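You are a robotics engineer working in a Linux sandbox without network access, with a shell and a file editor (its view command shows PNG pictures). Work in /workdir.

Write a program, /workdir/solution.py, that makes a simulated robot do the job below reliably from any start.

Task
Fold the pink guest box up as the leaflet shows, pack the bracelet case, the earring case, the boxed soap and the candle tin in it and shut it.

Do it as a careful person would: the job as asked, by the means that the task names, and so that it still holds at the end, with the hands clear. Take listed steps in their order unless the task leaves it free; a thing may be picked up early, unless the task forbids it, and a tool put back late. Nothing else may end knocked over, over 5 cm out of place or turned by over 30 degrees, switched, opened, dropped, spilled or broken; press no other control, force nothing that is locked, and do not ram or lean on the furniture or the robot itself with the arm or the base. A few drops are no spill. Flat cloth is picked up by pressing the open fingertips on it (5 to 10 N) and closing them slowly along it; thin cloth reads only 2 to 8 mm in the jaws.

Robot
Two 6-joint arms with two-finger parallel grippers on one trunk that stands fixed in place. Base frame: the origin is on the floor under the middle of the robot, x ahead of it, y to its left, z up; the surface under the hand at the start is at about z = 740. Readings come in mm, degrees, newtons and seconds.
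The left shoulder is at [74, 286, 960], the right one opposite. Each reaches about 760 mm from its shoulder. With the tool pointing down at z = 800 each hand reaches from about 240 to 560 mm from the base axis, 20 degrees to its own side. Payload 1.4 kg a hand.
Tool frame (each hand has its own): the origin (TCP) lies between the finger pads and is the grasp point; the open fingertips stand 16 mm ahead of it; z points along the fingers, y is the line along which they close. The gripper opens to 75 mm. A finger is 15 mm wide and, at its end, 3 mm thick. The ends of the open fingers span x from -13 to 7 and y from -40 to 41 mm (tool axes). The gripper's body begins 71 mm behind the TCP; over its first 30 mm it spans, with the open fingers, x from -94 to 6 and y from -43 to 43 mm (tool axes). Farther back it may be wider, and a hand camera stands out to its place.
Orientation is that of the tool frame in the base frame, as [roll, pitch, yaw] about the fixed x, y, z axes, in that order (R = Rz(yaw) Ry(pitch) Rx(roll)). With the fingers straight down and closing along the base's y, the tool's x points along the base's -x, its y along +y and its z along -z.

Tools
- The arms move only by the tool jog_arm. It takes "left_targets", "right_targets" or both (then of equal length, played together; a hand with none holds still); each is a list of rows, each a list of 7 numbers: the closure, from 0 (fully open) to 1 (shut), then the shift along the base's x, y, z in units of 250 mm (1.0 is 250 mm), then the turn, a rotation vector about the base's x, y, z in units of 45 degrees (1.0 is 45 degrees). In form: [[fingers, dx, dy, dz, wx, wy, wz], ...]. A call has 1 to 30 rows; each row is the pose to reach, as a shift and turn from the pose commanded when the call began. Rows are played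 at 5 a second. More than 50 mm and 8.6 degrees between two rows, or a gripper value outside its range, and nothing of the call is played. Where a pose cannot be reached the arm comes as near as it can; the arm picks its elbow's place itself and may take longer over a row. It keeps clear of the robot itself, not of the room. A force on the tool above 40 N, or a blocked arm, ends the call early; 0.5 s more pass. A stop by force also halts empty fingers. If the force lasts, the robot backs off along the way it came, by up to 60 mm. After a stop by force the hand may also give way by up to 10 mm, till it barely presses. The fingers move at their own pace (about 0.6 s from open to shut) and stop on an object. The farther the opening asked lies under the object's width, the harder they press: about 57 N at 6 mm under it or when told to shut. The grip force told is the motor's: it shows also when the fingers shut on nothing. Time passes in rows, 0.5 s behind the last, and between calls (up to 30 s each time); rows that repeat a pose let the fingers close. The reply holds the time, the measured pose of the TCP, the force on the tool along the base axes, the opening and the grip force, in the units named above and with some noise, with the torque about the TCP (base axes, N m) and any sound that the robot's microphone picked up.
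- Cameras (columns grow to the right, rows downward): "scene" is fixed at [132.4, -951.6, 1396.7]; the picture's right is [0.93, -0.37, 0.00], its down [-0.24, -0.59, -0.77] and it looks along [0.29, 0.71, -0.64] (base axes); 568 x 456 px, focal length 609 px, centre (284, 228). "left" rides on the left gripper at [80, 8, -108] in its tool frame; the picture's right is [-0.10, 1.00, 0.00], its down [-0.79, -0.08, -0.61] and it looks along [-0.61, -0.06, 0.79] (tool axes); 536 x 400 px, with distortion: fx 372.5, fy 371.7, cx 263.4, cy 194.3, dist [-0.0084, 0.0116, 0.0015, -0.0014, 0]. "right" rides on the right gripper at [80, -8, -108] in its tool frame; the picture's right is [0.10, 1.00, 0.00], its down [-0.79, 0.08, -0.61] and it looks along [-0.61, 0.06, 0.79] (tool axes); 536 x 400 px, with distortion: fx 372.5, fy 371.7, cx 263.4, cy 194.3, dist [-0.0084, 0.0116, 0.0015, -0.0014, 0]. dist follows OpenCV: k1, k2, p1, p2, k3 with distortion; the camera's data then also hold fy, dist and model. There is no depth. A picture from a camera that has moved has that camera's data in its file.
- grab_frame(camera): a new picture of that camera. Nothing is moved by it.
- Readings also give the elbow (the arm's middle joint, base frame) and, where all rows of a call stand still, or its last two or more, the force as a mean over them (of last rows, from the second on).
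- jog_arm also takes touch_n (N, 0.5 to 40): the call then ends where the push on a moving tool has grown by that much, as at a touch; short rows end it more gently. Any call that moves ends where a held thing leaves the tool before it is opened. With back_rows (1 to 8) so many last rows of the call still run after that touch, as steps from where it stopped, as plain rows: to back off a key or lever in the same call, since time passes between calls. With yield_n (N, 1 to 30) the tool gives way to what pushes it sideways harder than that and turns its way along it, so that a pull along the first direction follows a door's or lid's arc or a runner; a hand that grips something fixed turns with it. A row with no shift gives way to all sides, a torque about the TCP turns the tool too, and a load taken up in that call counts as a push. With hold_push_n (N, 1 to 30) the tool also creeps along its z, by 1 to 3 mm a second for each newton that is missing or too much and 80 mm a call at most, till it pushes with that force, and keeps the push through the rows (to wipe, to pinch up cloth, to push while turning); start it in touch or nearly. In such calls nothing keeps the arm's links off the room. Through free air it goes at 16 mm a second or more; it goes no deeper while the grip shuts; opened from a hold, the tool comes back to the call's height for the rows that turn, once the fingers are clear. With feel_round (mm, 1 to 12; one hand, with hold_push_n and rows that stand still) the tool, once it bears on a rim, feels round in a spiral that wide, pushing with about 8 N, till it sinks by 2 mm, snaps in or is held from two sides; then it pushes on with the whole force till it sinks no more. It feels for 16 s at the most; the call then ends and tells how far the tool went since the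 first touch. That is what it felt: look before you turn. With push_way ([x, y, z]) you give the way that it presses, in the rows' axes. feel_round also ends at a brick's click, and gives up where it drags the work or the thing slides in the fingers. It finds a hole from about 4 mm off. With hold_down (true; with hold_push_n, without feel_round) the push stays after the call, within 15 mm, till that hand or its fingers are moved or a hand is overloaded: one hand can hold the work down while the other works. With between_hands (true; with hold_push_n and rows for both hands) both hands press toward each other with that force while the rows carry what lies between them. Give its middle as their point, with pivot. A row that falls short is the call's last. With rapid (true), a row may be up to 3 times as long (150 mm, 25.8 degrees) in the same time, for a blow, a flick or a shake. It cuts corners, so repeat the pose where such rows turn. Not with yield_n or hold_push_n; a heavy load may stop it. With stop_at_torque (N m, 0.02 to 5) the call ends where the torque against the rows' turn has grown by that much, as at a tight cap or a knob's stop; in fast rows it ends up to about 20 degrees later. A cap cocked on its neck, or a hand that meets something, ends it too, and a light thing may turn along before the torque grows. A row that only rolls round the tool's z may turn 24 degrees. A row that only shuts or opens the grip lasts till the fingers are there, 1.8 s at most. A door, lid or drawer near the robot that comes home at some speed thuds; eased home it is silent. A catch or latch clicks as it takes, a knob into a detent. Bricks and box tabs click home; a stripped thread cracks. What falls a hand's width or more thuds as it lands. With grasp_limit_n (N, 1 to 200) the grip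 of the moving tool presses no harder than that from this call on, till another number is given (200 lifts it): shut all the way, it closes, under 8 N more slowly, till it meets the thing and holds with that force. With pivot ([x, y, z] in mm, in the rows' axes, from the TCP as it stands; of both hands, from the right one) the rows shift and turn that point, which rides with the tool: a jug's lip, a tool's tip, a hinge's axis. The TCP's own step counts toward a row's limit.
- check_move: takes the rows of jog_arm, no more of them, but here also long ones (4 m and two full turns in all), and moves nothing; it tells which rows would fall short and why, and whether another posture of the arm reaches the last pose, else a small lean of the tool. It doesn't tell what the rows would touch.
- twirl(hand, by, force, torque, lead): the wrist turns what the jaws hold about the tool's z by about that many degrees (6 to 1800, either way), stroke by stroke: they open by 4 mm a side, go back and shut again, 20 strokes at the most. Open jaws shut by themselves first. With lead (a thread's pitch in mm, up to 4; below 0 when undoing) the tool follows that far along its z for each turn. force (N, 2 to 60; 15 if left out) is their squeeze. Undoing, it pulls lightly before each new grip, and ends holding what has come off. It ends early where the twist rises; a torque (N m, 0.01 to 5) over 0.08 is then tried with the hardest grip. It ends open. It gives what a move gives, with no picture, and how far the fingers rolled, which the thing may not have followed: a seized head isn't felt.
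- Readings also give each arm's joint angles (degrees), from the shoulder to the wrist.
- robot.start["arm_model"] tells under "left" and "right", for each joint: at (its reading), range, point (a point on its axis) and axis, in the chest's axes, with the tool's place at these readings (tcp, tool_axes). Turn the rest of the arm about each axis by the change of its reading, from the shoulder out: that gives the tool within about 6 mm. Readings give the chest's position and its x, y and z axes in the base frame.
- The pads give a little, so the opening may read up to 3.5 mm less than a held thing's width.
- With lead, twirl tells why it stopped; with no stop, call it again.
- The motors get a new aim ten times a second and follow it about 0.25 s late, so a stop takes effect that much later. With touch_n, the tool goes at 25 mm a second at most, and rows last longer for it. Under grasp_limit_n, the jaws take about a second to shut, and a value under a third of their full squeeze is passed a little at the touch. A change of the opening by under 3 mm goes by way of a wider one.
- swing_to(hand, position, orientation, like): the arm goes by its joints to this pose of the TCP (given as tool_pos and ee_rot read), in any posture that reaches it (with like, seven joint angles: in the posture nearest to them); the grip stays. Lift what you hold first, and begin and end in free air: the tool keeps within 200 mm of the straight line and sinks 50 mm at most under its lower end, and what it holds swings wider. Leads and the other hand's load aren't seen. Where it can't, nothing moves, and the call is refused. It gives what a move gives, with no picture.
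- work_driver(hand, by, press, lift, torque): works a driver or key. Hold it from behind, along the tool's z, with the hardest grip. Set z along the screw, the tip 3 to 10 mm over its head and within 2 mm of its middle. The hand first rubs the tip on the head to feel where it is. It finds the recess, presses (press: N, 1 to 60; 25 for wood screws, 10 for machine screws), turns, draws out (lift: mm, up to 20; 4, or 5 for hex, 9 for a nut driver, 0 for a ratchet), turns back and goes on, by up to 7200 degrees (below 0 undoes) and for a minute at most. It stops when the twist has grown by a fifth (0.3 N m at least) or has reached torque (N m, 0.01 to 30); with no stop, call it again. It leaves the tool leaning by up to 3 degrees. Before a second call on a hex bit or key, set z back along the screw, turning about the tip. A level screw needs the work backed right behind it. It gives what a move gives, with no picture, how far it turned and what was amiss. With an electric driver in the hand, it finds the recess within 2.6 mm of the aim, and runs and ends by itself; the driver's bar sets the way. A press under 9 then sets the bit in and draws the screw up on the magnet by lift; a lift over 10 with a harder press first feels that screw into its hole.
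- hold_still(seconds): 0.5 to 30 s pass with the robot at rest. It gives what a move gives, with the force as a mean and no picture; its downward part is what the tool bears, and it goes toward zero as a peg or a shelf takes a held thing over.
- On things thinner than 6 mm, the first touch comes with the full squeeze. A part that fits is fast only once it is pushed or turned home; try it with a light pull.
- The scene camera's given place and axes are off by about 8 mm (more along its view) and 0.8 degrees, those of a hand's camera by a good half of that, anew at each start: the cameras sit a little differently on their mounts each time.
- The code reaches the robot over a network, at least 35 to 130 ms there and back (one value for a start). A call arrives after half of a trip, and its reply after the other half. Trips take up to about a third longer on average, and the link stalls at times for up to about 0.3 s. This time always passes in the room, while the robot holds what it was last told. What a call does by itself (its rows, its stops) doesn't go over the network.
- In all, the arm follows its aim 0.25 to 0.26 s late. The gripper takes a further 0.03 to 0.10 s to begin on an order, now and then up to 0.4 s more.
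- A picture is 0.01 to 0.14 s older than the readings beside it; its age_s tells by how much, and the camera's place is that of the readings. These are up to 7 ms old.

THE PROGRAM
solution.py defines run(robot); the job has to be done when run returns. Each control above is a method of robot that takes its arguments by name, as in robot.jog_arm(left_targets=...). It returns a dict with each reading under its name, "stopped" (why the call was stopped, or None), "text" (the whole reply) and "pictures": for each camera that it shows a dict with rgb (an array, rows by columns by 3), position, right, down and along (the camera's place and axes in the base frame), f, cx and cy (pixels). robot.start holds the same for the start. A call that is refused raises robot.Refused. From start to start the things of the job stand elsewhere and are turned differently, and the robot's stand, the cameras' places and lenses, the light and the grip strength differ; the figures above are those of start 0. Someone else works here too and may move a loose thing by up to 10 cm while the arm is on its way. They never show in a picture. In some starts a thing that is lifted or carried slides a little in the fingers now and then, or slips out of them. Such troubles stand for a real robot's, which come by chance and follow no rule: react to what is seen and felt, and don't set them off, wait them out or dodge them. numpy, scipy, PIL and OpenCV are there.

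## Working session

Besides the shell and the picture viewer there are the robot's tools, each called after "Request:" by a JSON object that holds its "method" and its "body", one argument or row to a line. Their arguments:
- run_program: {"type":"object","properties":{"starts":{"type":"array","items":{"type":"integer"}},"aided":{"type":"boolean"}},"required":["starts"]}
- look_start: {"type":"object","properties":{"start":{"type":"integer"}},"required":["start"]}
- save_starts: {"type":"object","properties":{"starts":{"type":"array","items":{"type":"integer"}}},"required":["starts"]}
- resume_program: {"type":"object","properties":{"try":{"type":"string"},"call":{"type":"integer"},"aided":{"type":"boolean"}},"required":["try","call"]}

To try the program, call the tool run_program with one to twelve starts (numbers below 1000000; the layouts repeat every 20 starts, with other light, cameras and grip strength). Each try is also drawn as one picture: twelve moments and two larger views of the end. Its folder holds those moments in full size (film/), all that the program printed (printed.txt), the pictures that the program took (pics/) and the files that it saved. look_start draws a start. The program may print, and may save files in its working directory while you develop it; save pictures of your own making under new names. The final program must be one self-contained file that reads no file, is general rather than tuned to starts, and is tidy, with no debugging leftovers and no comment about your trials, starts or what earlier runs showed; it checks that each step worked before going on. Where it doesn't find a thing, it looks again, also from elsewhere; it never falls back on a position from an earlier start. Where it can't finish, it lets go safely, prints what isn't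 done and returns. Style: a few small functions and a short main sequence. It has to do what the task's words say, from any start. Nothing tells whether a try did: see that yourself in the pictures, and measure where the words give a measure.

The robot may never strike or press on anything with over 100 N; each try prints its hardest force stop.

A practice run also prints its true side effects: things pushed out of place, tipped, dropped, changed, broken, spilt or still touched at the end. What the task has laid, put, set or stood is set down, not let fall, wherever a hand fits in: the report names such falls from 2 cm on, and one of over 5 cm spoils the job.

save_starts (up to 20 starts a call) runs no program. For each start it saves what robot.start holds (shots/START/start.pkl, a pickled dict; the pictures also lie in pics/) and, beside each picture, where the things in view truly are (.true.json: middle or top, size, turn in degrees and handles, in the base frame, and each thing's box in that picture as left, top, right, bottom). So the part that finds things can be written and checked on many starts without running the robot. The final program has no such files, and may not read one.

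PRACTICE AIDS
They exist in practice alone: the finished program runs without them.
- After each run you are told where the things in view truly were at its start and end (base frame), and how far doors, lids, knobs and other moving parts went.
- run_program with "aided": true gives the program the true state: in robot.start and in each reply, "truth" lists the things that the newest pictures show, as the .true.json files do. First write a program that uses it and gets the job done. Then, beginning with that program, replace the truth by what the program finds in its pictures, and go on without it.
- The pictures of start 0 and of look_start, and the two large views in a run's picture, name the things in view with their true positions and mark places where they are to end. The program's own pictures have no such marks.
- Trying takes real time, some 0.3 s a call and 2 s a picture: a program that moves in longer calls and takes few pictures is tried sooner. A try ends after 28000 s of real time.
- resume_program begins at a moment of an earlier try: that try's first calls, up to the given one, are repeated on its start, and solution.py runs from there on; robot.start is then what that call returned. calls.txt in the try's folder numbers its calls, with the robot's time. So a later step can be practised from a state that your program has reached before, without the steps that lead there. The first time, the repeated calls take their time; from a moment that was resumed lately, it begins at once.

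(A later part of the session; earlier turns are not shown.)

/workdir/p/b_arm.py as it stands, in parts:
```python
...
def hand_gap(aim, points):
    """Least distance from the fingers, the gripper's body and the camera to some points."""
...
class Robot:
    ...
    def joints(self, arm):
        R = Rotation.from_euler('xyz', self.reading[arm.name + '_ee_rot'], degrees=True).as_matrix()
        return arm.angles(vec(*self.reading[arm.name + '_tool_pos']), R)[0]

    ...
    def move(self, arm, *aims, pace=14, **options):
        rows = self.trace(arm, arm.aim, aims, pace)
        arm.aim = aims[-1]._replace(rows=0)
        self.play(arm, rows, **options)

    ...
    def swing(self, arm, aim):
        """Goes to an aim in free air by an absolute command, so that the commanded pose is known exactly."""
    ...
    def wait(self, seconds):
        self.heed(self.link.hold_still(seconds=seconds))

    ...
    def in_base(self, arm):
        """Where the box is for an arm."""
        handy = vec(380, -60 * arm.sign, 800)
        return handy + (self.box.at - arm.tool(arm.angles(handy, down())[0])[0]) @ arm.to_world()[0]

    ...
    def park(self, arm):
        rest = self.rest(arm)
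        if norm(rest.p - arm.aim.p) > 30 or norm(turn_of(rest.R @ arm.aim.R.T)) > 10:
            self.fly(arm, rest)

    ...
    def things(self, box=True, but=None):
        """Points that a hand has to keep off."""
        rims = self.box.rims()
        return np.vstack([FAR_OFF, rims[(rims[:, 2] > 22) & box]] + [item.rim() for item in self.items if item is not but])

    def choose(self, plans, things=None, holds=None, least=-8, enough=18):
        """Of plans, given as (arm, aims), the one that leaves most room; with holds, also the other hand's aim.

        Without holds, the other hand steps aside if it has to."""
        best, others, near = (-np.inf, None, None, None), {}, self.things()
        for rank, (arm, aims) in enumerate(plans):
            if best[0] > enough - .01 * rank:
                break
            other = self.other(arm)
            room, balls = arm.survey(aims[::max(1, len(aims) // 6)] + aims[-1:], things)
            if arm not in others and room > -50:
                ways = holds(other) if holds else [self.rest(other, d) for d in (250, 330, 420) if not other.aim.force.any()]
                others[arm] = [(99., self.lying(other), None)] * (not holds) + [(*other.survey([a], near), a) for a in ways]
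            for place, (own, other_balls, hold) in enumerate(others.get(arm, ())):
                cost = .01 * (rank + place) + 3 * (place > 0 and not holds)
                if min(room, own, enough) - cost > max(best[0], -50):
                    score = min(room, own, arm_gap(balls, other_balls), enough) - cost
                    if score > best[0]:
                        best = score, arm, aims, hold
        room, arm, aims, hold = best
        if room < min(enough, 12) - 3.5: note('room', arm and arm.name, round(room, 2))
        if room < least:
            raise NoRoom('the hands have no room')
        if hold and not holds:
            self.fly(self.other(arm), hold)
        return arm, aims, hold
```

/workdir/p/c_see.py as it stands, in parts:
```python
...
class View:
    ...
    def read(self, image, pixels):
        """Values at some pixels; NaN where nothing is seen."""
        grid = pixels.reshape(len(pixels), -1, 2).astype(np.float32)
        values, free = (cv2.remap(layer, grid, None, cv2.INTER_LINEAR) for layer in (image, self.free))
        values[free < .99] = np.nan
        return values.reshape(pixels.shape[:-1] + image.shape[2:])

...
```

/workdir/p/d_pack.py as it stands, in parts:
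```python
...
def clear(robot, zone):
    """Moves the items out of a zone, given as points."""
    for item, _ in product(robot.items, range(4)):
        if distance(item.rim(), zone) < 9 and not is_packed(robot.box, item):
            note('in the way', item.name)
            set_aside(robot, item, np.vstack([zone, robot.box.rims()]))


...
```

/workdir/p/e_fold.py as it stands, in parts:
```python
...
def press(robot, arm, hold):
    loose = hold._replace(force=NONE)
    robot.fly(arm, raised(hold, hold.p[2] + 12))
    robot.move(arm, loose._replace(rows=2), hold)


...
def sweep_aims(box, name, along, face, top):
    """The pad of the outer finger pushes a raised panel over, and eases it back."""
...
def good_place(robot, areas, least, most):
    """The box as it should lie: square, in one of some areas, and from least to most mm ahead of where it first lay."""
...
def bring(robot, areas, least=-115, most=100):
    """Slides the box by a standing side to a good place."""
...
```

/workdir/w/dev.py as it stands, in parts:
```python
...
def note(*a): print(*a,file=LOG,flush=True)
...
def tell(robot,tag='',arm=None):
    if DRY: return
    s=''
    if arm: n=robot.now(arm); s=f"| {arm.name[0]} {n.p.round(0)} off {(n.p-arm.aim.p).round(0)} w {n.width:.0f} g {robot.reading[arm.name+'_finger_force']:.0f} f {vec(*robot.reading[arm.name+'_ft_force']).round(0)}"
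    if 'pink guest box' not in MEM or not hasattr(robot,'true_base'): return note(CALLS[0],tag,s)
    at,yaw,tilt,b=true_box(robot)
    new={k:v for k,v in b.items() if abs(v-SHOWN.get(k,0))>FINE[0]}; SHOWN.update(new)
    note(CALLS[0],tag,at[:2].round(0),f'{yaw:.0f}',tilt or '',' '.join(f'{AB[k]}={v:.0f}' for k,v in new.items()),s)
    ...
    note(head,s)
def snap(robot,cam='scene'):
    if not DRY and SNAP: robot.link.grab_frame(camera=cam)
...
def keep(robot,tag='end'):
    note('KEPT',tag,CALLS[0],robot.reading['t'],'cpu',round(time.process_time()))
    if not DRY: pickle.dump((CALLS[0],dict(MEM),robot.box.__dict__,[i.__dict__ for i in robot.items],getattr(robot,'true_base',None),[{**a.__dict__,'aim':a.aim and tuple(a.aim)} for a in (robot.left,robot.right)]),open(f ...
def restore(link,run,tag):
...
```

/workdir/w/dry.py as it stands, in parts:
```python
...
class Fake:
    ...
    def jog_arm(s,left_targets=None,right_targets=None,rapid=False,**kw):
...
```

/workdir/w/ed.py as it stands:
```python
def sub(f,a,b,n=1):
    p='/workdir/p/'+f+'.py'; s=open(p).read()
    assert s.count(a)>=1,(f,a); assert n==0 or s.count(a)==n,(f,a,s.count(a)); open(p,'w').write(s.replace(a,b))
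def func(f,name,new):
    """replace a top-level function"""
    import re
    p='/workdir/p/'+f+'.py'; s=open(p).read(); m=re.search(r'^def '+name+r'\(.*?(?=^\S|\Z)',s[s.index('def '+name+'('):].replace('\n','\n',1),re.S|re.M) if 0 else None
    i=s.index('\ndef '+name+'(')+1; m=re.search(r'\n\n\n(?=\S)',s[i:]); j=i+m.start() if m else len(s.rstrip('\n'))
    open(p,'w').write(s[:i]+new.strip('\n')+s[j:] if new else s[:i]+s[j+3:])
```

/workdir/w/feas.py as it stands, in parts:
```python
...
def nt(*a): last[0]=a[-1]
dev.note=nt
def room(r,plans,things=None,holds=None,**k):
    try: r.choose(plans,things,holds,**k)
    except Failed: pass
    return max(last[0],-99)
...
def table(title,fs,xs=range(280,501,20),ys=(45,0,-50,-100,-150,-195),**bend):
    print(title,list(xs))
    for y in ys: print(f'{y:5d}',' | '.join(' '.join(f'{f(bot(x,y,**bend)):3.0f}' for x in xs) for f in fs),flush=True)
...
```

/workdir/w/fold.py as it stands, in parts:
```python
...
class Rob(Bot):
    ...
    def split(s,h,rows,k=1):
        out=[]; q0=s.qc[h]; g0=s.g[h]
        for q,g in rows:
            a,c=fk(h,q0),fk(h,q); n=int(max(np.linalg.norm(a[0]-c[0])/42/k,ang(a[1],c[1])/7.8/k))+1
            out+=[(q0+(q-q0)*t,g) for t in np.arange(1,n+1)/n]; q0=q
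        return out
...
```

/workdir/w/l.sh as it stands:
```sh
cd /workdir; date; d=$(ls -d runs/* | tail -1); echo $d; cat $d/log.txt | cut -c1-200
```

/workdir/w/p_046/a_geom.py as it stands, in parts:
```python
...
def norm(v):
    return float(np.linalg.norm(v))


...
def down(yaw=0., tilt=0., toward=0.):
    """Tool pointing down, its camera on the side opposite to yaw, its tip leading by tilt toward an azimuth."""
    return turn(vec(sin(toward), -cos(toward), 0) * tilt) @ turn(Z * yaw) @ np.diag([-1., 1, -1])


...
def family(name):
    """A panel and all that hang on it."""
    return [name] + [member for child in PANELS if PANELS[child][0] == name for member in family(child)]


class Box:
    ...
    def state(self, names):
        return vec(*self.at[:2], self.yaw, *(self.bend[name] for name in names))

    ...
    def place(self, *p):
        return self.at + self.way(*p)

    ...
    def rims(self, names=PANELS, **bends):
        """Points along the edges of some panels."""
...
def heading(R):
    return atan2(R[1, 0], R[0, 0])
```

```bash
cd /workdir; cat runs/053_start1*/log.txt | grep -A2 ' edge ' | grep -v '^--' | python3 -c "
import sys,re
L=sys.stdin.read().split('\n')
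for i,l in enumerate(L):
    if ' edge ' in l and i+2<len(L):
        e=re.search(r'\| (.) \[(.*?)\] off \[(.*?)\] w (\d+) g (\d+) f \[(.*?)\]',l); h=re.search(r'off \[(.*?)\] w (\d+) g (\d+)',L[i+1]); s=re.search(r'(\w+)=(-?\d+)/(-?\d+)',L[i+2])
        if h and s: print(s[1],e[1],'off',' '.join(e[3].replace('.','').split()),'w',e[4],'g',e[5],'f',' '.join(e[6].replace('.','').split()),'-> w',h[2],'g',h[3],'=',s[3])
" | sort -s -k1,1 | awk '{printf "%-62s%s", $0, (NR%2?"":"\n")}'
```

```text
I l off 1 4 0 w 63 g 12 f -3 1 18 -> w 7 g 0 = 3              I l off 0 5 0 w 65 g 9 f 2 -0 17 -> w 52 g 9 = 15             
I l off 1 5 -3 w 60 g 12 f -2 1 15 -> w 0 g 18 = 3            I l off -0 4 -3 w 64 g 8 f -1 2 16 -> w 51 g 9 = 14           
I l off -0 4 -3 w 63 g 10 f -2 3 19 -> w 50 g 8 = 22          I l off -1 3 -3 w 64 g 8 f 1 -1 14 -> w 16 g 0 = 2            
I l off -1 4 -3 w 64 g 9 f -2 3 18 -> w 18 g 0 = 9            I l off -1 4 -3 w 64 g 9 f 4 -1 16 -> w 52 g 12 = 15          
I l off 1 4 0 w 62 g 12 f 5 -1 16 -> w 0 g 18 = 2             I l off 0 2 -0 w 65 g 13 f -3 2 18 -> w 53 g 8 = 13           
I l off -0 3 -0 w 65 g 9 f -4 1 18 -> w 52 g 10 = 21          P r off 0 -3 -2 w 63 g 12 f 0 -1 15 -> w 9 g 0 = 7            
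P r off 0 -4 -2 w 63 g 11 f 4 -1 15 -> w 17 g 0 = 22          P r off 0 -3 -1 w 59 g 12 f -5 -0 18 -> w 10 g 0 = 6          
P r off -0 -3 -1 w 61 g 9 f -1 -0 17 -> w 41 g 15 = 19        P r off 1 -2 -2 w 61 g 10 f 0 -1 14 -> w 10 g 0 = 12          
P r off -1 -2 0 w 62 g 9 f 4 -2 17 -> w 20 g 0 = 9            P r off 0 -3 0 w 61 g 11 f 2 -1 17 -> w 40 g 15 = 19          
P r off 1 -5 -1 w 62 g 9 f -1 1 17 -> w 16 g 0 = 11           P r off 1 -4 -1 w 63 g 9 f 1 -1 16 -> w 41 g 14 = 21          
Sf r off 2 1 -2 w 66 g 8 f 5 0 15 -> w 25 g 0 = 10            Sf r off 2 3 -2 w 64 g 9 f -2 -2 16 -> w 49 g 10 = 20         
Sf r off 2 -1 -4 w 63 g 12 f 5 2 13 -> w 15 g 0 = 4           Sf r off 2 3 -3 w 64 g 9 f -3 -1 15 -> w 25 g 0 = 16          
Sf r off -21 -4 -3 w 8 g 30 f -1 -1 18 -> w 3 g 13 = 90       Sf r off -0 3 -2 w 64 g 14 f 5 3 16 -> w 16 g 0 = 8           
Sf r off 1 0 -2 w 63 g 12 f 6 4 17 -> w 0 g 0 = 18            Sf r off 2 3 -4 w 66 g 16 f 6 3 16 -> w 21 g 0 = 10           
Sf r off 1 5 -4 w 66 g 8 f 3 2 16 -> w 49 g 11 = 21           Sf r off 1 3 -3 w 69 g 10 f 0 1 17 -> w 16 g 0 = 0            
Sf r off 1 -0 -3 w 65 g 12 f -0 0 17 -> w 17 g 0 = 5          Sf r off 1 -1 -3 w 65 g 14 f -2 -2 17 -> w 21 g 0 = 17        
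Sf r off 0 3 -3 w 66 g 9 f 0 1 18 -> w 22 g 0 = 7             Sf r off 0 2 -2 w 64 g 13 f 4 3 17 -> w 12 g 0 = 17           
Sf r off 1 -1 -4 w 66 g 8 f 0 -0 15 -> w 25 g 0 = 4           Sf r off 1 3 -4 w 65 g 13 f 3 2 15 -> w 15 g 0 = 15           
Sn l off -5 -0 0 w 70 g 12 f -2 1 18 -> w 19 g 0 = 5          Sn l off -3 -0 -0 w 64 g 8 f -4 2 18 -> w 17 g 0 = 19         
Sn r off -4 -0 -1 w 65 g 10 f -4 -3 17 -> w 22 g 0 = 1        Sn r off -4 -1 -1 w 64 g 8 f -4 -3 18 -> w 27 g 0 = 16        
Sn r off -5 -3 -2 w 64 g 10 f -4 -0 18 -> w 13 g 0 = 5        Sn r off -5 -1 -2 w 62 g 14 f -2 1 17 -> w 49 g 10 = 17       
Sn r off -6 -0 -2 w 63 g 9 f -4 -1 18 -> w 23 g 0 = 1         Sn r off -6 0 -2 w 61 g 12 f -2 -2 18 -> w 5 g 0 = 15         
Sn r off -4 2 -1 w 62 g 12 f -1 0 18 -> w 16 g 0 = 4          Sn r off -5 -0 -1 w 61 g 12 f -3 -0 18 -> w 16 g 0 = 17       
Sn l off -3 -0 0 w 67 g 13 f 1 -5 17 -> w 0 g 38 = 7          Wf r off -1 2 -4 w 65 g 11 f 2 0 15 -> w 9 g 0 = 8            
Wf r off -1 0 -4 w 62 g 9 f 4 1 16 -> w 24 g 0 = 20           Wf r off 1 -1 -2 w 62 g 8 f -2 1 18 -> w 14 g 0 = 6           
Wf r off 1 1 -1 w 63 g 11 f -4 -1 18 -> w 10 g 0 = 20         Wf r off 1 6 -4 w 63 g 12 f -2 -0 17 -> w 7 g 0 = 3           
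Wf r off 1 4 -4 w 62 g 12 f 3 0 16 -> w 17 g 0 = 15           Wf r off 1 1 -2 w 62 g 15 f 1 1 17 -> w 10 g 0 = 2            
Wf r off 1 1 -2 w 62 g 8 f 1 -0 18 -> w 23 g 0 = 11           Wf r off 1 1 -1 w 59 g 8 f -1 -1 16 -> w 21 g 0 = 23          
Wf r off -1 -2 -3 w 65 g 10 f 2 1 17 -> w 8 g 0 = 7           Wf r off -0 1 -3 w 64 g 14 f 5 2 17 -> w 11 g 0 = 19          
Wn r off -5 -0 -3 w 60 g 9 f -5 1 16 -> w 20 g 0 = 19         Wn r off -2 -0 -0 w 61 g 15 f -1 -1 18 -> w 17 g 0 = 19       
Wn r off -5 -0 -2 w 62 g 14 f -1 0 17 -> w 15 g 0 = 6         Wn r off -4 -0 -2 w 63 g 12 f -1 1 14 -> w 20 g 0 = 22        
Wn r off -4 -1 -0 w 60 g 11 f 0 0 18 -> w 12 g 0 = 1          Wn r off -4 -1 -0 w 62 g 14 f -2 -1 19 -> w 14 g 0 = 8        
Wn r off -4 0 -0 w 62 g 8 f -3 -2 18 -> w 25 g 0 = 20         Wn r off -6 -2 -2 w 64 g 10 f -2 -2 18 -> w 12 g 0 = 2        
Wn r off -4 -2 -2 w 61 g 14 f 1 -0 16 -> w 7 g 0 = 20         
```

```bash
cd /workdir; sed -n 163,170p runs/053_start132/calls.txt; cat > solution.py <<'E'
import sys; sys.path.insert(0,'/workdir/w'); import dev
from dev import *
def run(link):
    r=restore(link,'053_start132','failed')
    r.left.aim=r.now(r.left); r.right.aim=r.now(r.right)
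    ims=[]
    for c in ('scene','left','right'):
        ims.append(cv2.resize(r.link.grab_frame(camera=c)['pictures'][c]['rgb'],(568,456)))
    cv2.imwrite('/workdir/w/a.png',np.hstack(ims)[...,::-1])
    r.wait(1)
    for a in (r.left,r.right):
        tell(r,'now',a); n=r.now(a); note(n.R, heading(n.R@down()), r.joints(a), r.reading[a.name+'_tool_pos'])
E
```

```text
163 326.6 s jog_arm
164 326.6 s grab_frame
165 328.8 s jog_arm
166 333.0 s jog_arm
167 335.4 s jog_arm
168 337.2 s jog_arm
169 344.3 s jog_arm
170 347.1 s jog_arm
```

Request:
{"method": "resume_program", "body": {
  "try": "053_start132",
  "call": 168,
  "aided": true
}}

```text
start 132: the program ran to its end; ended at 338 s after 4 calls; force stops 0; side effects: guest box is still touched; picture: runs/054_start132/film.png
truly, at the start (base frame, mm): pink guest box middle [493.0, -57.0, 750.0], turned 179.0 degrees; bracelet case middle [379.0, 294.0, 760.0], turned -4.0 degrees; pink guest box inside top [493.0, -58.0, 752.0], turned 179.0 degrees; earring case middle [471.0, 206.0, 762.0], turned -119.0 degrees; boxed soap middle [572.0, 376.0, 757.0], turned -115.0 degrees; candle tin middle [606.0, -427.0, 762.0], turned -88.0 degrees; pink guest box right front ear middle [381.0, 62.0, 750.0], turned to -0.0 degrees (shut 90.0, open 0.0); pink guest box right lid wing middle [388.0, -290.0, 750.0], turned to 0.0 degrees (shut 90.0, open 0.0); pink guest box inner wall middle [495.0, 121.0, 750.0], turned to 0.0 degrees (shut 90.0, open 0.0); pink guest box wall top middle [495.0, 92.0, 750.0], turned to -0.0 degrees (shut 90.0, open 0.0); pink guest box lid flap middle [489.0, -396.0, 750.0], turned to 0.0 degrees (shut 90.0, open 0.0); pink guest box front wall middle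 [494.0, 62.0, 750.0], turned to -0.0 degrees (shut 90.0, open 0.0); pink guest box lid middle [490.0, -288.0, 750.0], turned to 0.0 degrees (shut 90.0, open 0.0); pink guest box right side middle [380.0, -55.0, 750.0], turned to -0.0 degrees (shut 90.0, open 0.0); pink guest box right back ear middle [379.0, -173.0, 750.0], turned to 0.0 degrees (shut 90.0, open 0.0); pink guest box left front ear middle [607.0, 60.0, 750.0], turned to -0.0 degrees (shut 90.0, open 0.0)
truly, at the end (base frame, mm): pink guest box middle [374.0, -53.0, 750.0], turned 180.0 degrees; bracelet case middle [379.0, 294.0, 760.0], turned -4.0 degrees; pink guest box inside top [374.0, -55.0, 752.0], turned 180.0 degrees; boxed soap middle [572.0, 376.0, 757.0], turned -115.0 degrees; candle tin middle [606.0, -427.0, 762.0], turned -88.0 degrees; pink guest box front wall middle [375.0, 65.0, 750.0], turned to 0.1 degrees (shut 90.0, open 0.0); packing board middle [493.0, -78.0, 744.0], turned -91.0 degrees; pink guest box left back ear middle [483.0, -171.0, 762.0], turned to 0.1 degrees (shut 90.0, open 0.0); pink guest box wall top middle [375.0, 95.0, 751.0], turned to 0.0 degrees (shut 90.0, open 0.0); pink guest box left side middle [485.0, -54.0, 762.0], turned to 24.4 degrees (shut 90.0, open 0.0); pink guest box inner wall middle [375.0, 125.0, 751.0], turned to 0.0 degrees (shut 90.0, open 0.0); pink guest box right front ear middle [271.0, 60.0, 777.0], turned to -34.8 degrees (shut 90.0, open 0.0); pink guest box left front ear middle [485.0, 64.0, 762.0], turned to 0.9 degrees (shut 90.0, open 0.0); pink guest box right side middle [287.0, -52.0, 777.0], turned to 88.7 degrees (shut 90.0, open 0.0); pink guest box back wall middle [373.0, -171.0, 751.0], turned to 0.1 degrees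 (shut 90.0, open 0.0); pink guest box left lid wing middle [475.0, -288.0, 751.0], turned to 0.0 degrees (shut 90.0, open 0.0)
truly, parts that move: pink guest box right front ear turns from 90 (shut) to 0 (open) degrees: -0 at the start, -67.9 to -0 on the way, -34.8 at the end; pink guest box right lid wing turns from 90 (shut) to 0 (open) degrees: 0 at the start, 0 to 0 on the way, 0 at the end; pink guest box inner wall turns from 90 (shut) to 0 (open) degrees: 0 at the start, 0 to 0 on the way, 0 at the end; pink guest box wall top turns from 90 (shut) to 0 (open) degrees: -0 at the start, -0 to 0.1 on the way, 0 at the end; pink guest box lid flap turns from 90 (shut) to 0 (open) degrees: 0 at the start, 0 to 0 on the way, 0 at the end; pink guest box front wall turns from 90 (shut) to 0 (open) degrees: -0 at the start, -0 to 0.7 on the way, 0.1 at the end; pink guest box lid turns from 90 (shut) to 0 (open) degrees: 0 at the start, -0.3 to 0 on the way, -0.2 at the end; pink guest box right side turns from 90 (shut) to 0 (open) degrees: -0 at the start, -0 to 157.8 on the way, 88.7 at the end
```

```bash
cd /workdir; sh w/l.sh
```

```text
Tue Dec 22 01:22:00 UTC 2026
runs/054_start132
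213 now [-119.    2.] 1  Sn=89 Sf=24 Efn=-35 | l [-115.   90.   -3.] off [-0.  0. -0.] w 0 g 43 f [ 1. -1. 21.]
[[-1.   0.   0.2]
 [-0.   1.  -0.3]
 [-0.2 -0.3 -0.9]] 1.7128456556317895 [ 33.7  38.1 106.6  18.3  83.1  32. ] [374.7, 38.3, 765.5]
213 now [-119.    2.] 1   | r [ -4. -63.   3.] off [ 0. -0. -0.] w 75 g 0 f [-2.  1.  1.]
[[ 0.  1.  0.]
 [ 1. -0.  0.]
 [ 0. -0. -1.]] -90.25515938801061 [ 18.4  49.7  82.2  46.3  90.8 105.4] [486.4, -116.0, 771.4]
```

View /workdir/w/a.png

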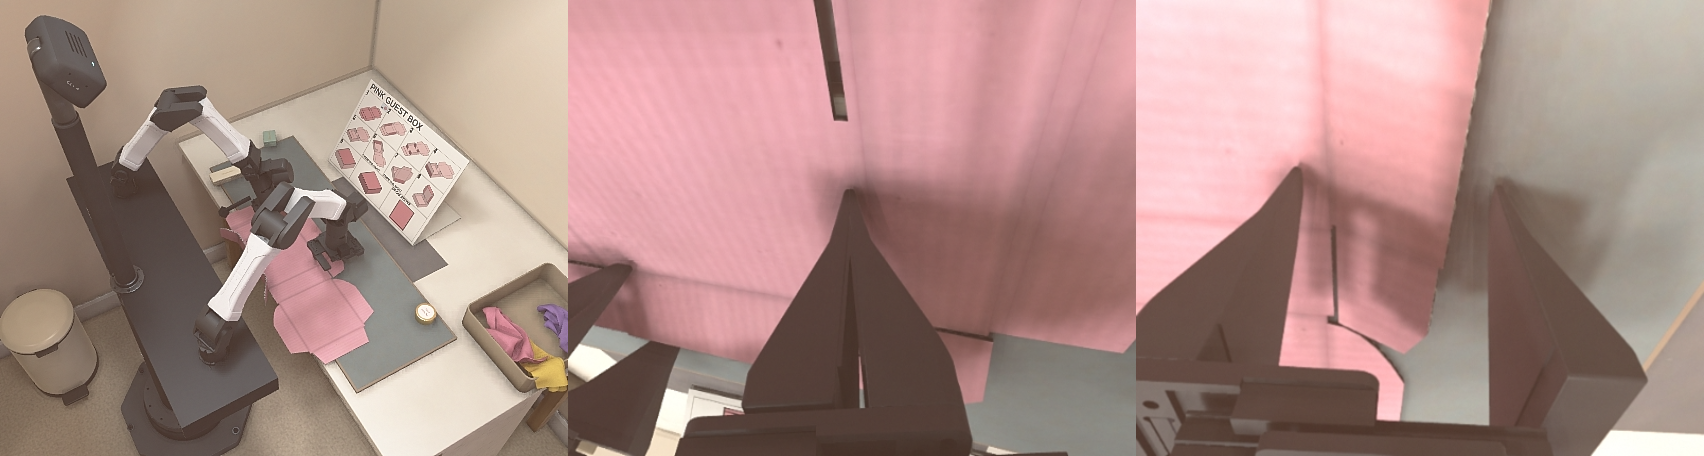

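```bash
cd /workdir; cp -r p w/p_053; cat > w/t40.py <<'E'
from feas import *
def holds2(box, spots, swept, width=50.):
    def holds(arm):
        aims = [Aim(box.place(x, -y * arm.sign, 0), down(box.yaw+yaw * arm.sign, tilt, box.yaw+yaw * arm.sign), width, -24 * Z)
                for (x, y), tilt, yaw in product(spots, (12, 22, 32, 40), (90, 60, 120))]
        return [aim for aim in aims if hand_gap(aim, swept) > 6]
    return holds
def sw(name,al,arm,sp,two,top=155):
    def f(r):
        swept = np.vstack([r.box.rims(family(name), **{name: bend}) for bend in (90, (90 + top) / 2, top)])
        return room(r,[(getattr(r,arm),sweep_aims(r.box,name,-a*getattr(r,arm).sign,f,top)) for a,f in product(al,(90,-90))],r.things(False),(holds2 if two else holds_at)(r.box,sp,swept))
    return f
xs=range(320,421,20); ys=(40,0,-40,-80,-120,-180)
name,other=(('far side','near side'),('near side','far side'))[int(sys.argv[1])]
s=-1 if name[0]=='f' else 1
for al in ((66,75),(40,),(10,)):
    table(f'{name} along {al}: R one | R two | L two',[sw(name,al,'right',[(0,82)],0),sw(name,al,'right',[(s*8,82)],1),sw(name,al,'left',[(s*8,82)],1)],xs,ys,**{name:20,other:90})
E
cd w; (python3 t40.py 0 > /tmp/o0.txt 2>&1 & python3 t40.py 1 > /tmp/o1.txt 2>&1; wait); cat /tmp/o0.txt /tmp/o1.txt
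```

```text
far side along (66, 75): R one | R two | L two [320, 340, 360, 380, 400, 420]
   40   0   0   0   0 -99 -99 | -99 -99 -99 -99 -99 -99 | -99 -99 -99 -99 -99 -99
    0 -99 -99 -99 -99 -99 -99 | -99 -99 -99 -99 -99 -99 | -99 -99 -99 -99 -99 -99
  -40 -99 -99 -99 -99 -99 -99 | -99 -99 -99 -99 -99 -99 | -99 -99 -99 -99 -99 -99
  -80 -99 -99 -99 -99 -99 -99 | -99 -99 -99 -99 -99 -99 | -99 -99 -99 -99 -99 -99
 -120 -99 -99 -99 -99 -99 -99 | -99 -99 -99 -99 -99 -99 | -99 -99 -99 -99 -99 -99
 -180 -99 -99 -99 -99 -99 -99 | -99 -99 -99 -99 -99 -99 | -99 -99 -99 -99 -99 -99
far side along (40,): R one | R two | L two [320, 340, 360, 380, 400, 420]
   40 -99 -99 -99 -99 -99 -99 | -99 -99 -99 -99 -99 -99 |   8   8   8   8   8   8
    0   8   8   8   8 -99 -99 | -99 -99 -99 -99 -99 -99 | -99 -99 -99 -99 -99 -99
  -40 -99 -99 -99 -99 -99 -99 |   8   8   8   8   8   8 |   8   8 -99 -99 -99 -99
  -80 -99 -99 -99 -99 -99 -99 | -99 -99 -99 -99 -99 -99 | -99 -99 -99 -99 -99 -99
 -120 -99 -99 -99 -99 -99 -99 | -99 -99 -99 -99 -99 -99 | -99 -99 -99 -99 -99 -99
 -180 -99 -99 -99 -99 -99 -99 | -99 -99 -99 -99 -99 -99 | -99 -99 -99 -99 -99 -99
far side along (10,): R one | R two | L two [320, 340, 360, 380, 400, 420]
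   40  -6 -99 -99 -99 -99 -99 | -13 -99 -99 -99 -99 -99 | -13 -13 -13 -13 -99   6
    0  -7  -6  -2 -99 -99 -99 | -13 -13 -13 -99 -99 -99 | -13 -13 -13 -99 -99 -99
  -40  -7  -7  -4   8 -99   6 | -13 -13 -13 -13 -99   6 | -13 -99 -99 -99 -99 -99
  -80  -7  -7  -7  -7  -7  -7 | -13 -13 -13 -13 -13 -13 | -99 -99 -99 -99 -99 -99
 -120 -99 -99 -99 -99 -99 -99 |  -0  -0  -0  -0  -0  -0 | -99 -99 -99 -99 -99 -99
 -180 -99 -99 -99 -99 -99 -99 |   6   6   6   6   6   6 | -99 -99 -99 -99 -99 -99
near side along (66, 75): R one | R two | L two [320, 340, 360, 380, 400, 420]
   40 -18  -0  -0  -0  -0  -0 | -18  -0  -0  -0  -0  -0 | -18  -0  -0  -0  -0  -0
    0 -18  -0  -0  -0  -0  -0 | -18  -0  -0  -0  -0  -0 | -18  -0  -0  -0  -0  -0
  -40 -18  -0  -0  -0  -0  -0 | -18  -0  -0  -0  -0  -0 | -18  -0  -0  -0  -0  -0
  -80 -18  -0  -0  -0  -0  -0 | -18  -0  -0  -0  -0  -0 | -18  -0  -0  -0  -0  -0
 -120 -18  -0  -0  -0  -0  -0 | -18  -0  -0  -0  -0  -0 | -18  -0  -0  -0  -0  -0
 -180 -18  -0  -0  -0  -0  -0 | -18  -0  -0  -0  -0  -0 | -18  -0 -99 -99 -99 -99
near side along (40,): R one | R two | L two [320, 340, 360, 380, 400, 420]
   40 -18  -0  -0  -0  -0  -0 | -18  -0  -0  -0  -0  -0 | -18  -0  -0  -0  -0  -0
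    0 -18  -0  -0  -0  -0  -0 | -18  -0  -0  -0  -0  -0 | -18  -0  -0  -0  -0  -0
  -40 -18  -0  -0  -0  -0  -0 | -18  -0  -0  -0  -0  -0 | -18  -0  -0  -0  -0  -0
  -80 -18  -0  -0  -0  -0  -0 | -18  -0  -0  -0  -0  -0 | -18  -0  -0  -0  -0  -0
 -120 -18  -0  -0  -0  -0  -0 | -18  -0  -0  -0  -0  -0 | -18  -0  -0  -0 -99 -99
 -180 -18  -0  -0  -0  -0  -0 | -18  -0  -0  -0  -0  -0 | -99 -99 -99 -99 -99 -99
near side along (10,): R one | R two | L two [320, 340, 360, 380, 400, 420]
   40 -18  -0  -0  -0  -0  -0 | -18 -12 -12 -12 -12 -12 | -18 -13 -13 -13 -12 -12
    0 -18  -0  -0  -0  -0  -0 | -18 -12 -12 -12 -12 -12 | -18 -12 -12 -12 -12 -12
  -40 -18  -0  -0  -0  -0  -0 | -18 -13 -13 -13 -12 -12 | -18 -12 -12 -12 -12 -12
  -80 -18  -0  -0  -0  -0  -0 | -18 -13 -13 -13 -13 -12 | -18 -12 -12 -12 -12 -99
 -120 -18  -0  -0  -0  -0  -0 | -18 -13 -13 -13 -13 -13 | -18 -12 -99 -99 -99 -99
 -180 -18  -0  -0  -0  -0  -0 | -18  -0  -0  -0  -0  -0 | -99 -99 -99 -99 -99 -99
```

```bash
cd /workdir; python3 - <<'E'
import sys; sys.path.insert(0,'/workdir/w')
from ed import *
sub('b_arm',"        if room < min(enough, 12) - 3.5: note('room', arm and arm.name, round(room, 2))\n","        roomy(arm, room, enough)\n")
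s=open('/workdir/w/dev.py').read()
s=s.replace("def snap(","def roomy(arm,room,enough):\n    if room<min(enough,12)-3.5: note('room',arm and arm.name,round(room,2))\ndef snap(")
open('/workdir/w/dev.py','w').write(s)
s=open('/workdir/w/feas.py').read()
s=s.replace("dev.note=nt","dev.note=lambda *a:0; dev.roomy=lambda arm,room,e:nt(room)")
open('/workdir/w/feas.py','w').write(s)
E
cd w; (python3 t40.py 0 > /tmp/o0.txt 2>&1 & python3 t40.py 1 > /tmp/o1.txt 2>&1; wait); cat /tmp/o0.txt /tmp/o1.txt
```

```text
far side along (66, 75): R one | R two | L two [320, 340, 360, 380, 400, 420]
   40  18  18  18   9 -99 -99 |  18  18  18   9 -99 -99 |  18  18  18  18  18  18
    0  18  18  18  18  18  15 |  18  18  18  18  18  15 |  18  18  18  18  18  15
  -40  18  18  18  18  18  18 |  18  18  18  18  18  18 |  18  18  18   9 -99 -99
  -80  18  18  18  18  18  18 |  18  18  18  18  18  18 |  18  18 -99 -99 -99 -99
 -120  18  18  18  18  18  18 |  18  18  18  18  18  18 | -99 -99 -99 -99 -99 -99
 -180  18  18  18  18  18  18 |  18  18  18  18  18  18 | -99 -99 -99 -99 -99 -99
far side along (40,): R one | R two | L two [320, 340, 360, 380, 400, 420]
   40  18  18 -99 -99 -99 -99 |  13  15 -99 -99 -99 -99 |   8  11  14  16  16  17
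    0  18  18  18  17 -99 -99 |   9  12  14  16 -99 -99 |   9  12  14  16 -99 -99
  -40  18  18  18  18  18  17 |   8  11  14  16  16  17 |  13  15 -99 -99 -99 -99
  -80  18  18  18  18  18  18 |  13  18  18  18  18  18 | -99 -99 -99 -99 -99 -99
 -120  18  18  18  18  18  18 |  18  18  18  18  18  18 | -99 -99 -99 -99 -99 -99
 -180  18  18  18  18  18  18 |  18  18  18  18  18  18 | -99 -99 -99 -99 -99 -99
far side along (10,): R one | R two | L two [320, 340, 360, 380, 400, 420]
   40  -6 -99 -99 -99 -99 -99 | -13 -99 -99 -99 -99 -99 | -13 -13 -13 -13 -99   6
    0  -7  -6  -2 -99 -99 -99 | -13 -13 -13 -99 -99 -99 | -13 -13 -13 -99 -99 -99
  -40  -7  -7  -4   8 -99   6 | -13 -13 -13 -13 -99   6 | -13 -99 -99 -99 -99 -99
  -80  -7  -7   9  11  11  11 | -13 -13   9   9   9   9 | -99 -99 -99 -99 -99 -99
 -120  11  11  11  11  11  11 |  -0   9   9   9   9   9 | -99 -99 -99 -99 -99 -99
 -180  11  11  11  11  11  11 |   6   9   9   9   9   9 | -99 -99 -99 -99 -99 -99
near side along (66, 75): R one | R two | L two [320, 340, 360, 380, 400, 420]
   40 -18  -0  18  18  18  18 | -18  -0  18  18  18  18 | -18  -0  18  18  18  18
    0 -18  -0  18  18  18  18 | -18  -0  18  18  18  18 | -18  -0  18  18  18  18
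  -40 -18  -0  18  18  18  18 | -18  -0  18  18  18  18 | -18  -0  18  18  18  18
  -80 -18  -0  18  18  18  18 | -18  -0  18  18  18  18 | -18  -0  18  18  18  18
 -120 -18  -0  18  18  18  18 | -18  -0  18  18  18  18 | -18  -0  18  18  18  18
 -180 -18  -0  18  18  18  18 | -18  -0  18  18  18  18 | -18  -0 -99 -99 -99 -99
near side along (40,): R one | R two | L two [320, 340, 360, 380, 400, 420]
   40 -18  -0  18  18  18  18 | -18  -0  16  16  16  16 | -18  -0  14  16  16  16
    0 -18  -0  18  18  18  18 | -18  -0  16  16  16  16 | -18  -0  16  16  16  16
  -40 -18  -0  18  18  18  18 | -18  -0  14  16  16  16 | -18  -0  16  16  16  16
  -80 -18  -0  18  18  18  18 | -18  -0  12  15  16  16 | -18  -0  16  16  16  16
 -120 -18  -0  18  18  18  18 | -18  -0  12  16  18  18 | -18  -0  16  16 -99 -99
 -180 -18  -0  18  18  18  18 | -18  -0  18  18  18  18 | -99 -99 -99 -99 -99 -99
near side along (10,): R one | R two | L two [320, 340, 360, 380, 400, 420]
   40 -18  -0  12  12  12  12 | -18 -12 -12 -12 -12 -12 | -18 -13 -13 -13 -12 -12
    0 -18  -0  14  14  15  16 | -18 -12 -12 -12 -12 -12 | -18 -12 -12 -12 -12 -12
  -40 -18  -0  16  16  16  16 | -18 -13 -13 -13 -12 -12 | -18 -12 -12 -12 -12 -12
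  -80 -18  -0  16  16  16  16 | -18 -13 -13 -13 -13 -12 | -18 -12 -12 -12 -12 -99
 -120 -18  -0  16  16  16  16 | -18 -13 -13 -13 -13   9 | -18 -12 -99 -99 -99 -99
 -180 -18  -0  18  18  18  18 | -18  -0   9   9   9   9 | -99 -99 -99 -99 -99 -99
```

```bash
cd /workdir; python3 - <<'E'
import sys; sys.path.insert(0,'/workdir/w')
from ed import *
func('e_fold','bring','''def bring(robot, areas, least=-115, most=100):
    """Slides the box to a good place, with the open fingertips pressed on its floor."""
    box = robot.box
    for tries in range(4):
        goal = good_place(robot, areas, least, most)
        shift = goal.at - box.at
        if norm(shift) < 1 and abs(goal.yaw - box.yaw) < 3 + tries:
            return
        note('bring', robot.in_base(robot.right)[:2], shift, round(goal.yaw - box.yaw))
        clear(robot, np.vstack([box.rims() + (goal.rims() - box.rims()) * k for k in np.linspace(.2, 1, 8)]))
        plans = [(arm, [Aim(state.place(0, y, 0), down(state.yaw + yaw, tilt, state.yaw + yaw), 70., -10 * Z) for state in (box, goal)])
                 for tilt, yaw, y, arm in product((0, 15, 25), (0, 25, -25), (0, -30, 30), (robot.right, robot.left))]
        arm, (start, end), _ = robot.choose(plans)
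        press(robot, arm, start)
        tell(robot, 'press', arm)
        robot.move(arm, end._replace(force=end.force + 5 * shift / (norm(shift) + 2)), pace=8)
        tell(robot, 'slid', arm)
        robot.move(arm, end._replace(force=NONE, rows=3))
        box.at, box.yaw = goal.at, goal.yaw
        see(robot, arm)
''')
E
cat > solution.py <<'E'
import sys; sys.path.insert(0,'/workdir/w'); import dev
from dev import *
def run(link):
    r=restore(link,'053_start123','find_items')
    a=r.right
    # what is commanded after a short row
    r.park(a); r.swing(a,a.aim); p0=vec(*r.reading['right_tool_pos']); note('p0',p0)
    rows=[[0,-.16*k,0,-.04*k,0,0,0] for k in (1,2,3,4,5)]
    o=r.link.jog_arm(right_targets=rows); note(vec(*o['right_tool_pos'])-p0,o['t'])
    o=r.link.jog_arm(right_targets=[[0]*7]); note(vec(*o['right_tool_pos'])-p0,o['t'])
    o=r.link.jog_arm(right_targets=[[0,-w[1],0,-w[3],0,0,0] for w in rows]); note(vec(*o['right_tool_pos'])-p0,o['t'])
    r.swing(a,a.aim)
    o=r.link.jog_arm(right_targets=rows+rows[::-1]+[[0]*7]); note(vec(*o['right_tool_pos'])-p0,o['t'])
    r.swing(a,a.aim)
    bring(r,FAR,most=58); tell(r,'done'); keep(r,'brought')
    bring(r,NEAR); tell(r,'done')
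    bring(r,[(330,340,-100,-90)]); tell(r,'done')
E
```

```text
(no output)
```

Request:
{"method": "resume_program", "body": {
  "try": "053_start123",
  "call": 91,
  "aided": true
}}

```text
start 123: the program ran to its end; ended at 347 s after 133 calls; force stops 0; side effects: none; picture: runs/055_start123/film.png
truly, at the start (base frame, mm): pink guest box middle [298.0, -178.0, 750.0], turned 180.0 degrees; bracelet case middle [278.0, 227.0, 760.0], turned -147.0 degrees; pink guest box inside top [298.0, -180.0, 752.0], turned 180.0 degrees; earring case middle [258.0, 77.0, 762.0], turned -139.0 degrees; boxed soap middle [481.0, 60.0, 756.0], turned -156.0 degrees; candle tin middle [256.0, -619.0, 762.0], turned -97.0 degrees; pink guest box inner wall middle [298.0, -1.0, 750.0], turned to 0.0 degrees (shut 90.0, open 0.0); pink guest box wall top middle [298.0, -30.0, 750.0], turned to -0.0 degrees (shut 90.0, open 0.0); pink guest box front wall middle [298.0, -60.0, 750.0], turned to -0.0 degrees (shut 90.0, open 0.0); pink guest box back wall middle [298.0, -297.0, 750.0], turned to -0.0 degrees (shut 90.0, open 0.0); packing board middle [298.0, -200.0, 744.0], turned -90.0 degrees; pink guest box left front ear middle [411.0, -61.0, 750.0], turned to -0.0 degrees (shut 90.0, open 0.0); pink guest box left back ear middle [411.0, -296.0, 750.0], turned to 0.0 degrees (shut 90.0, open 0.0); pink guest box left side middle [411.0, -178.0, 750.0], turned to -0.0 degrees (shut 90.0, open 0.0); pink guest box lid middle [298.0, -410.0, 750.0], turned to 0.0 degrees (shut 90.0, open 0.0); pink guest box left lid wing middle [401.0, -413.0, 750.0], turned to 0.0 degrees (shut 90.0, open 0.0)
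truly, at the end (base frame, mm): pink guest box middle [335.0, -115.0, 750.0], turned 177.0 degrees; bracelet case middle [278.0, 227.0, 760.0], turned -147.0 degrees; pink guest box inside top [335.0, -117.0, 752.0], turned 177.0 degrees; earring case middle [412.0, 182.0, 762.0], turned 180.0 degrees; boxed soap middle [414.0, 300.0, 751.0], turned -180.0 degrees; candle tin middle [256.0, -619.0, 762.0], turned -97.0 degrees; pink guest box front wall middle [342.0, 3.0, 751.0], turned to 0.0 degrees (shut 90.0, open 0.0); pink guest box left side middle [448.0, -121.0, 751.0], turned to 0.1 degrees (shut 90.0, open 0.0); pink guest box wall top middle [343.0, 33.0, 751.0], turned to 0.0 degrees (shut 90.0, open 0.0); pink guest box left front ear middle [454.0, -4.0, 751.0], turned to 0.4 degrees (shut 90.0, open 0.0); pink guest box inner wall middle [345.0, 62.0, 751.0], turned to 0.0 degrees (shut 90.0, open 0.0); pink guest box right side middle [222.0, -109.0, 751.0], turned to 0.1 degrees (shut 90.0, open 0.0); packing board middle [298.0, -200.0, 744.0], turned -90.0 degrees; pink guest box back wall middle [329.0, -233.0, 750.0], turned to 0.0 degrees (shut 90.0, open 0.0); pink guest box left back ear middle [442.0, -238.0, 751.0], turned to 0.1 degrees (shut 90.0, open 0.0); guest box leaflet middle [596.0, -252.0, 873.0], turned -98.0 degrees
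truly, parts that move: pink guest box inner wall turns from 90 (shut) to 0 (open) degrees: 0 at the start, 0 to 0 on the way, 0 at the end; pink guest box wall top turns from 90 (shut) to 0 (open) degrees: -0 at the start, -0 to -0 on the way, 0 at the end; pink guest box front wall turns from 90 (shut) to 0 (open) degrees: -0 at the start, -0 to 0.1 on the way, 0 at the end; pink guest box back wall turns from 90 (shut) to 0 (open) degrees: -0 at the start, -0 to 0.2 on the way, 0 at the end; pink guest box left front ear turns from 90 (shut) to 0 (open) degrees: -0 at the start, -0 to 0.4 on the way, 0.4 at the end; pink guest box left back ear turns from 90 (shut) to 0 (open) degrees: 0 at the start, 0 to 0.1 on the way, 0.1 at the end; pink guest box left side turns from 90 (shut) to 0 (open) degrees: -0 at the start, -0 to 0.2 on the way, 0.1 at the end; pink guest box lid turns from 90 (shut) to 0 (open) degrees: 0 at the start, -0.2 to 0 on the way, -0 at the end
```

```bash
cd /workdir; sh w/l.sh | cut -c1-330
```

```text
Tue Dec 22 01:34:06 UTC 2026
runs/055_start123
p0 [ 296.6 -436.2  897.2]
   ! 94 ["right hand out of reach, approached as far as the arm can: row 4 (row 4: the arm would meet the robot's body; short by 37.0 mm and 0.0 degrees)"]
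[-126.1    0.8  -30.8] 151.9
[-126.3    1.   -31. ] 152.7
[72.2  0.8 18.8] 154.3
   ! 98 ["right hand out of reach, approached as far as the arm can: row 4 (row 4: the arm would meet the robot's body; short by 38.0 mm and 0.0 degrees)"]
[-124.7    0.   -29.5] 156.7
bring [ 298.7 -178.8] [43.8 52.3  0. ] 0
in the way earring case
    fit earring  [-39. 256.   9.] 0.77 1.23 err [ 0.8  0.7 -1.2] 0 tilt 1/0
   home [ 0.5 -1.6  0. ] [-0.8  0.9  0.3]
106 at [0. 0.] 0   | l [-37. 254.   6.] off [2. 0. 2.] w 70 g 0 f [-1. -1.  0.]
107 shut [0. 0.] 0   | l [-38. 255.   5.] off [1. 1. 0.] w 44 g 29 f [ 0. -0.  1.]
    fit earring  [123. 358.  60.] 0.67 0.71 err [ 2.3  1.5 -1.3] 1 tilt 2/0
   seat [-1.6  0.3 -2. ]
   home [-1.7  1.2  0. ] [ 0.5  0.9 -0.7]
112 down [0. 0.] 0   | l [116. 361.   6.] off [-1. -0. -2.] w 44 g 28 f [0. 0. 3.]
    fit earring  [116. 360.   9.] 0.76 1.23 err [ 1.8  0.9 -0.8] -0 tilt 2/0
in the way boxed soap
    fit boxed so [185. 240.   4.] 0.75 1.40 err [ 2.4  2.2 -0. ] 0 tilt 7/8
   home [0. 0. 0.] [-0.9  0.4 -4. ]
119 at [0. 0.] 0   | l [186. 240.   2.] off [0. 0. 2.] w 66 g 0 f [ 1. -1. -0.]
120 shut [0. 0.] 0   | l [185. 240.  -1.] off [-0. -0. -1.] w 42 g 28 f [ 0. -0. -0.]
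    fit boxed so [121. 480.  58.] 0.58 0.81 err [ 2.4  1.6 -0.4] 1 tilt 7/7
   seat [-1.1  0.8 -4.1]
   home [-1.2  0.5  0. ] [-0.6  0.2 -1.2]
125 down [0. 0.] 0   | l [118. 480.  -4.] off [0. 0. 1.] w 42 g 27 f [-1.  0.  5.]
    fit boxed so [117. 480.  -1.] 0.71 1.40 err [1.2 2.3 0.3] 1 tilt 4/0
130 press [0. 0.] 0   | r [ 0. -1. -2.] off [ 0. -1. -2.] w 70 g 0 f [-3.  1.  8.]
131 slid [3. 4.] 0   | r [21. 32.  1.] off [-22. -20.   1.] w 69 g 0 f [-6. -8. 10.]
136 see [4. 6.] -0.5 q0.86 err [-0.2  1.4] -0.5 
bring [ 302.5 -172.4] [39.9 46.   0. ] 1
138 press [4. 5.] 0   | r [ 4.  6. -2.] off [-0.  0. -2.] w 70 g 0 f [2. 1. 8.]
139 slid [6. 8.] -1   | r [19. 27.  2.] off [-25. -25.   2.] w 70 g 0 f [ 2. -5.  9.]
144 see [ 7. 10.] -0.7 q0.87 err [-0.5  1. ] 0.3 
bring [ 305.1 -168.7] [37.3 42.3  0. ] 1
146 press [7. 9.] -1   | r [ 7.  9. -2.] off [ 1. -1. -2.] w 70 g 0 f [-2. -1.  8.]
147 slid [ 8. 11.] -1   | r [24. 32.  1.] off [-20. -20.   1.] w 69 g 0 f [-10. -10.  11.]
152 see [ 9. 13.] -0.8 q0.84 err [-0.3  1.2] 0.2 
bring [ 307.3 -165.5] [35.1 39.2  0. ] 1
154 press [ 9. 12.] -1   | r [10. 14. -2.] off [ 1.  0. -2.] w 70 g 0 f [3. 1. 8.]
155 slid [ 9. 13.] -1   | r [20. 27.  1.] off [-24. -25.   1.] w 69 g 0 f [ -8. -10.  12.]
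160 see [10. 15.] -1.0 q0.84 err [0.3 0.5] -0.0 
160 done [10. 14.] -1   
KEPT brought 160 249.2 cpu 15
bring [ 308.9 -164.2] [69.8 77.5  0. ] 1
162 press [10. 14.] -1   | r [10. 14. -2.] off [-0. -1. -2.] w 70 g 0 f [ 1. -1.  7.]
163 slid [16. 21.] -1   | r [51. 69.  2.] off [-29. -23.   2.] w 70 g 0 f [ 0. -4. 10.]
168 see [24. 38.] -2.1 q0.86 err [0.  0.7] -0.1 
bring [ 322.4 -140.9] [56.1 54.3  0. ] 2
170 press [24. 37.] -2   | r [24. 37. -2.] off [ 0. -0. -2.] w 70 g 0 f [-0. -0.  9.]
171 slid [28. 41.] -2   | r [53. 70.  1.] off [-28. -22.   1.] w 70 g 0 f [-9. -9. 11.]
176 see [28. 43.] -2.5 q0.86 err [-0.6  0.8] -0.5 
bring [ 326.7 -135.7] [51.8 49.2  0. ] 3
178 press [29. 42.] -2   | r [29. 42. -2.] off [ 1. -1. -2.] w 70 g 0 f [2. 2. 9.]
179 slid [31. 45.] -3   | r [53. 68.  2.] off [-27. -24.   2.] w 70 g 0 f [-8. -7. 10.]
184 see [34. 49.] -2.9 q0.86 err [-0.4  1.5] 0.1 
bring [ 331.9 -129.9] [46.5 43.5  0. ] 3
186 press [34. 47.] -3   | r [35. 49. -2.] off [ 1.  0. -2.] w 70 g 0 f [2. 1. 9.]
187 slid [36. 50.] -3   | r [55. 68.  2.] off [-25. -24.   2.] w 70 g 0 f [ 1. -1. 10.]
192 see [38. 53.] -3.3 q0.85 err [-0.1  1. ] -0.3 
192 done [38. 52.] -3   
bring [ 336.1 -125.4] [-1.8 29.4  0. ] 3
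194 press [38. 52.] -3   | r [39. 52. -2.] off [ 1. -1. -2.] w 70 g 0 f [2. 1. 8.]
195 slid [38. 57.] -3   | r [40. 83. -1.] off [ 3.  0. -1.] w 69 g 0 f [-5. -8.  9.]
200 see [37. 58.] -3.2 q0.74 err [-0.9  0.9] -0.2 
bring [ 335.3 -120.5] [-1.1 24.5  0. ] 3
202 press [38. 57.] -3   | r [37. 57. -2.] off [-0. -1. -2.] w 70 g 0 f [-1. -0.  9.]
203 slid [37. 60.] -3   | r [39. 79. -1.] off [ 3. -3. -1.] w 70 g 0 f [-2. -9.  7.]
208 see [38. 61.] -3.1 q0.74 err [0.6 1.1] -0.1 
bring [ 335.7 -117.3] [-1.5 21.4  0. ] 3
210 press [37. 60.] -3   | r [37. 61. -1.] off [-0. -0. -1.] w 70 g 0 f [-2. -0.  8.]
211 slid [37. 62.] -3   | r [39. 81. -1.] off [ 3. -1. -1.] w 70 g 2 f [ 4. -4.  4.]
216 see [37. 64.] -3.0 q0.73 err [-0.5  1.8] 0.0 
bring [ 334.6 -114.6] [-0.4 18.6  0. ] 3
218 press [37. 62.] -3   | r [37. 63. -2.] off [ 0. -1. -2.] w 70 g 0 f [1. 1. 9.]
219 slid [37. 63.] -3   | r [38. 79. -1.] off [ 2. -4. -1.] w 69 g 0 f [-3. -8. 10.]
224 see [37. 65.] -3.0 q0.75 err [-0.3  1.6] -0.0 
224 done [37. 63.] -3   
```

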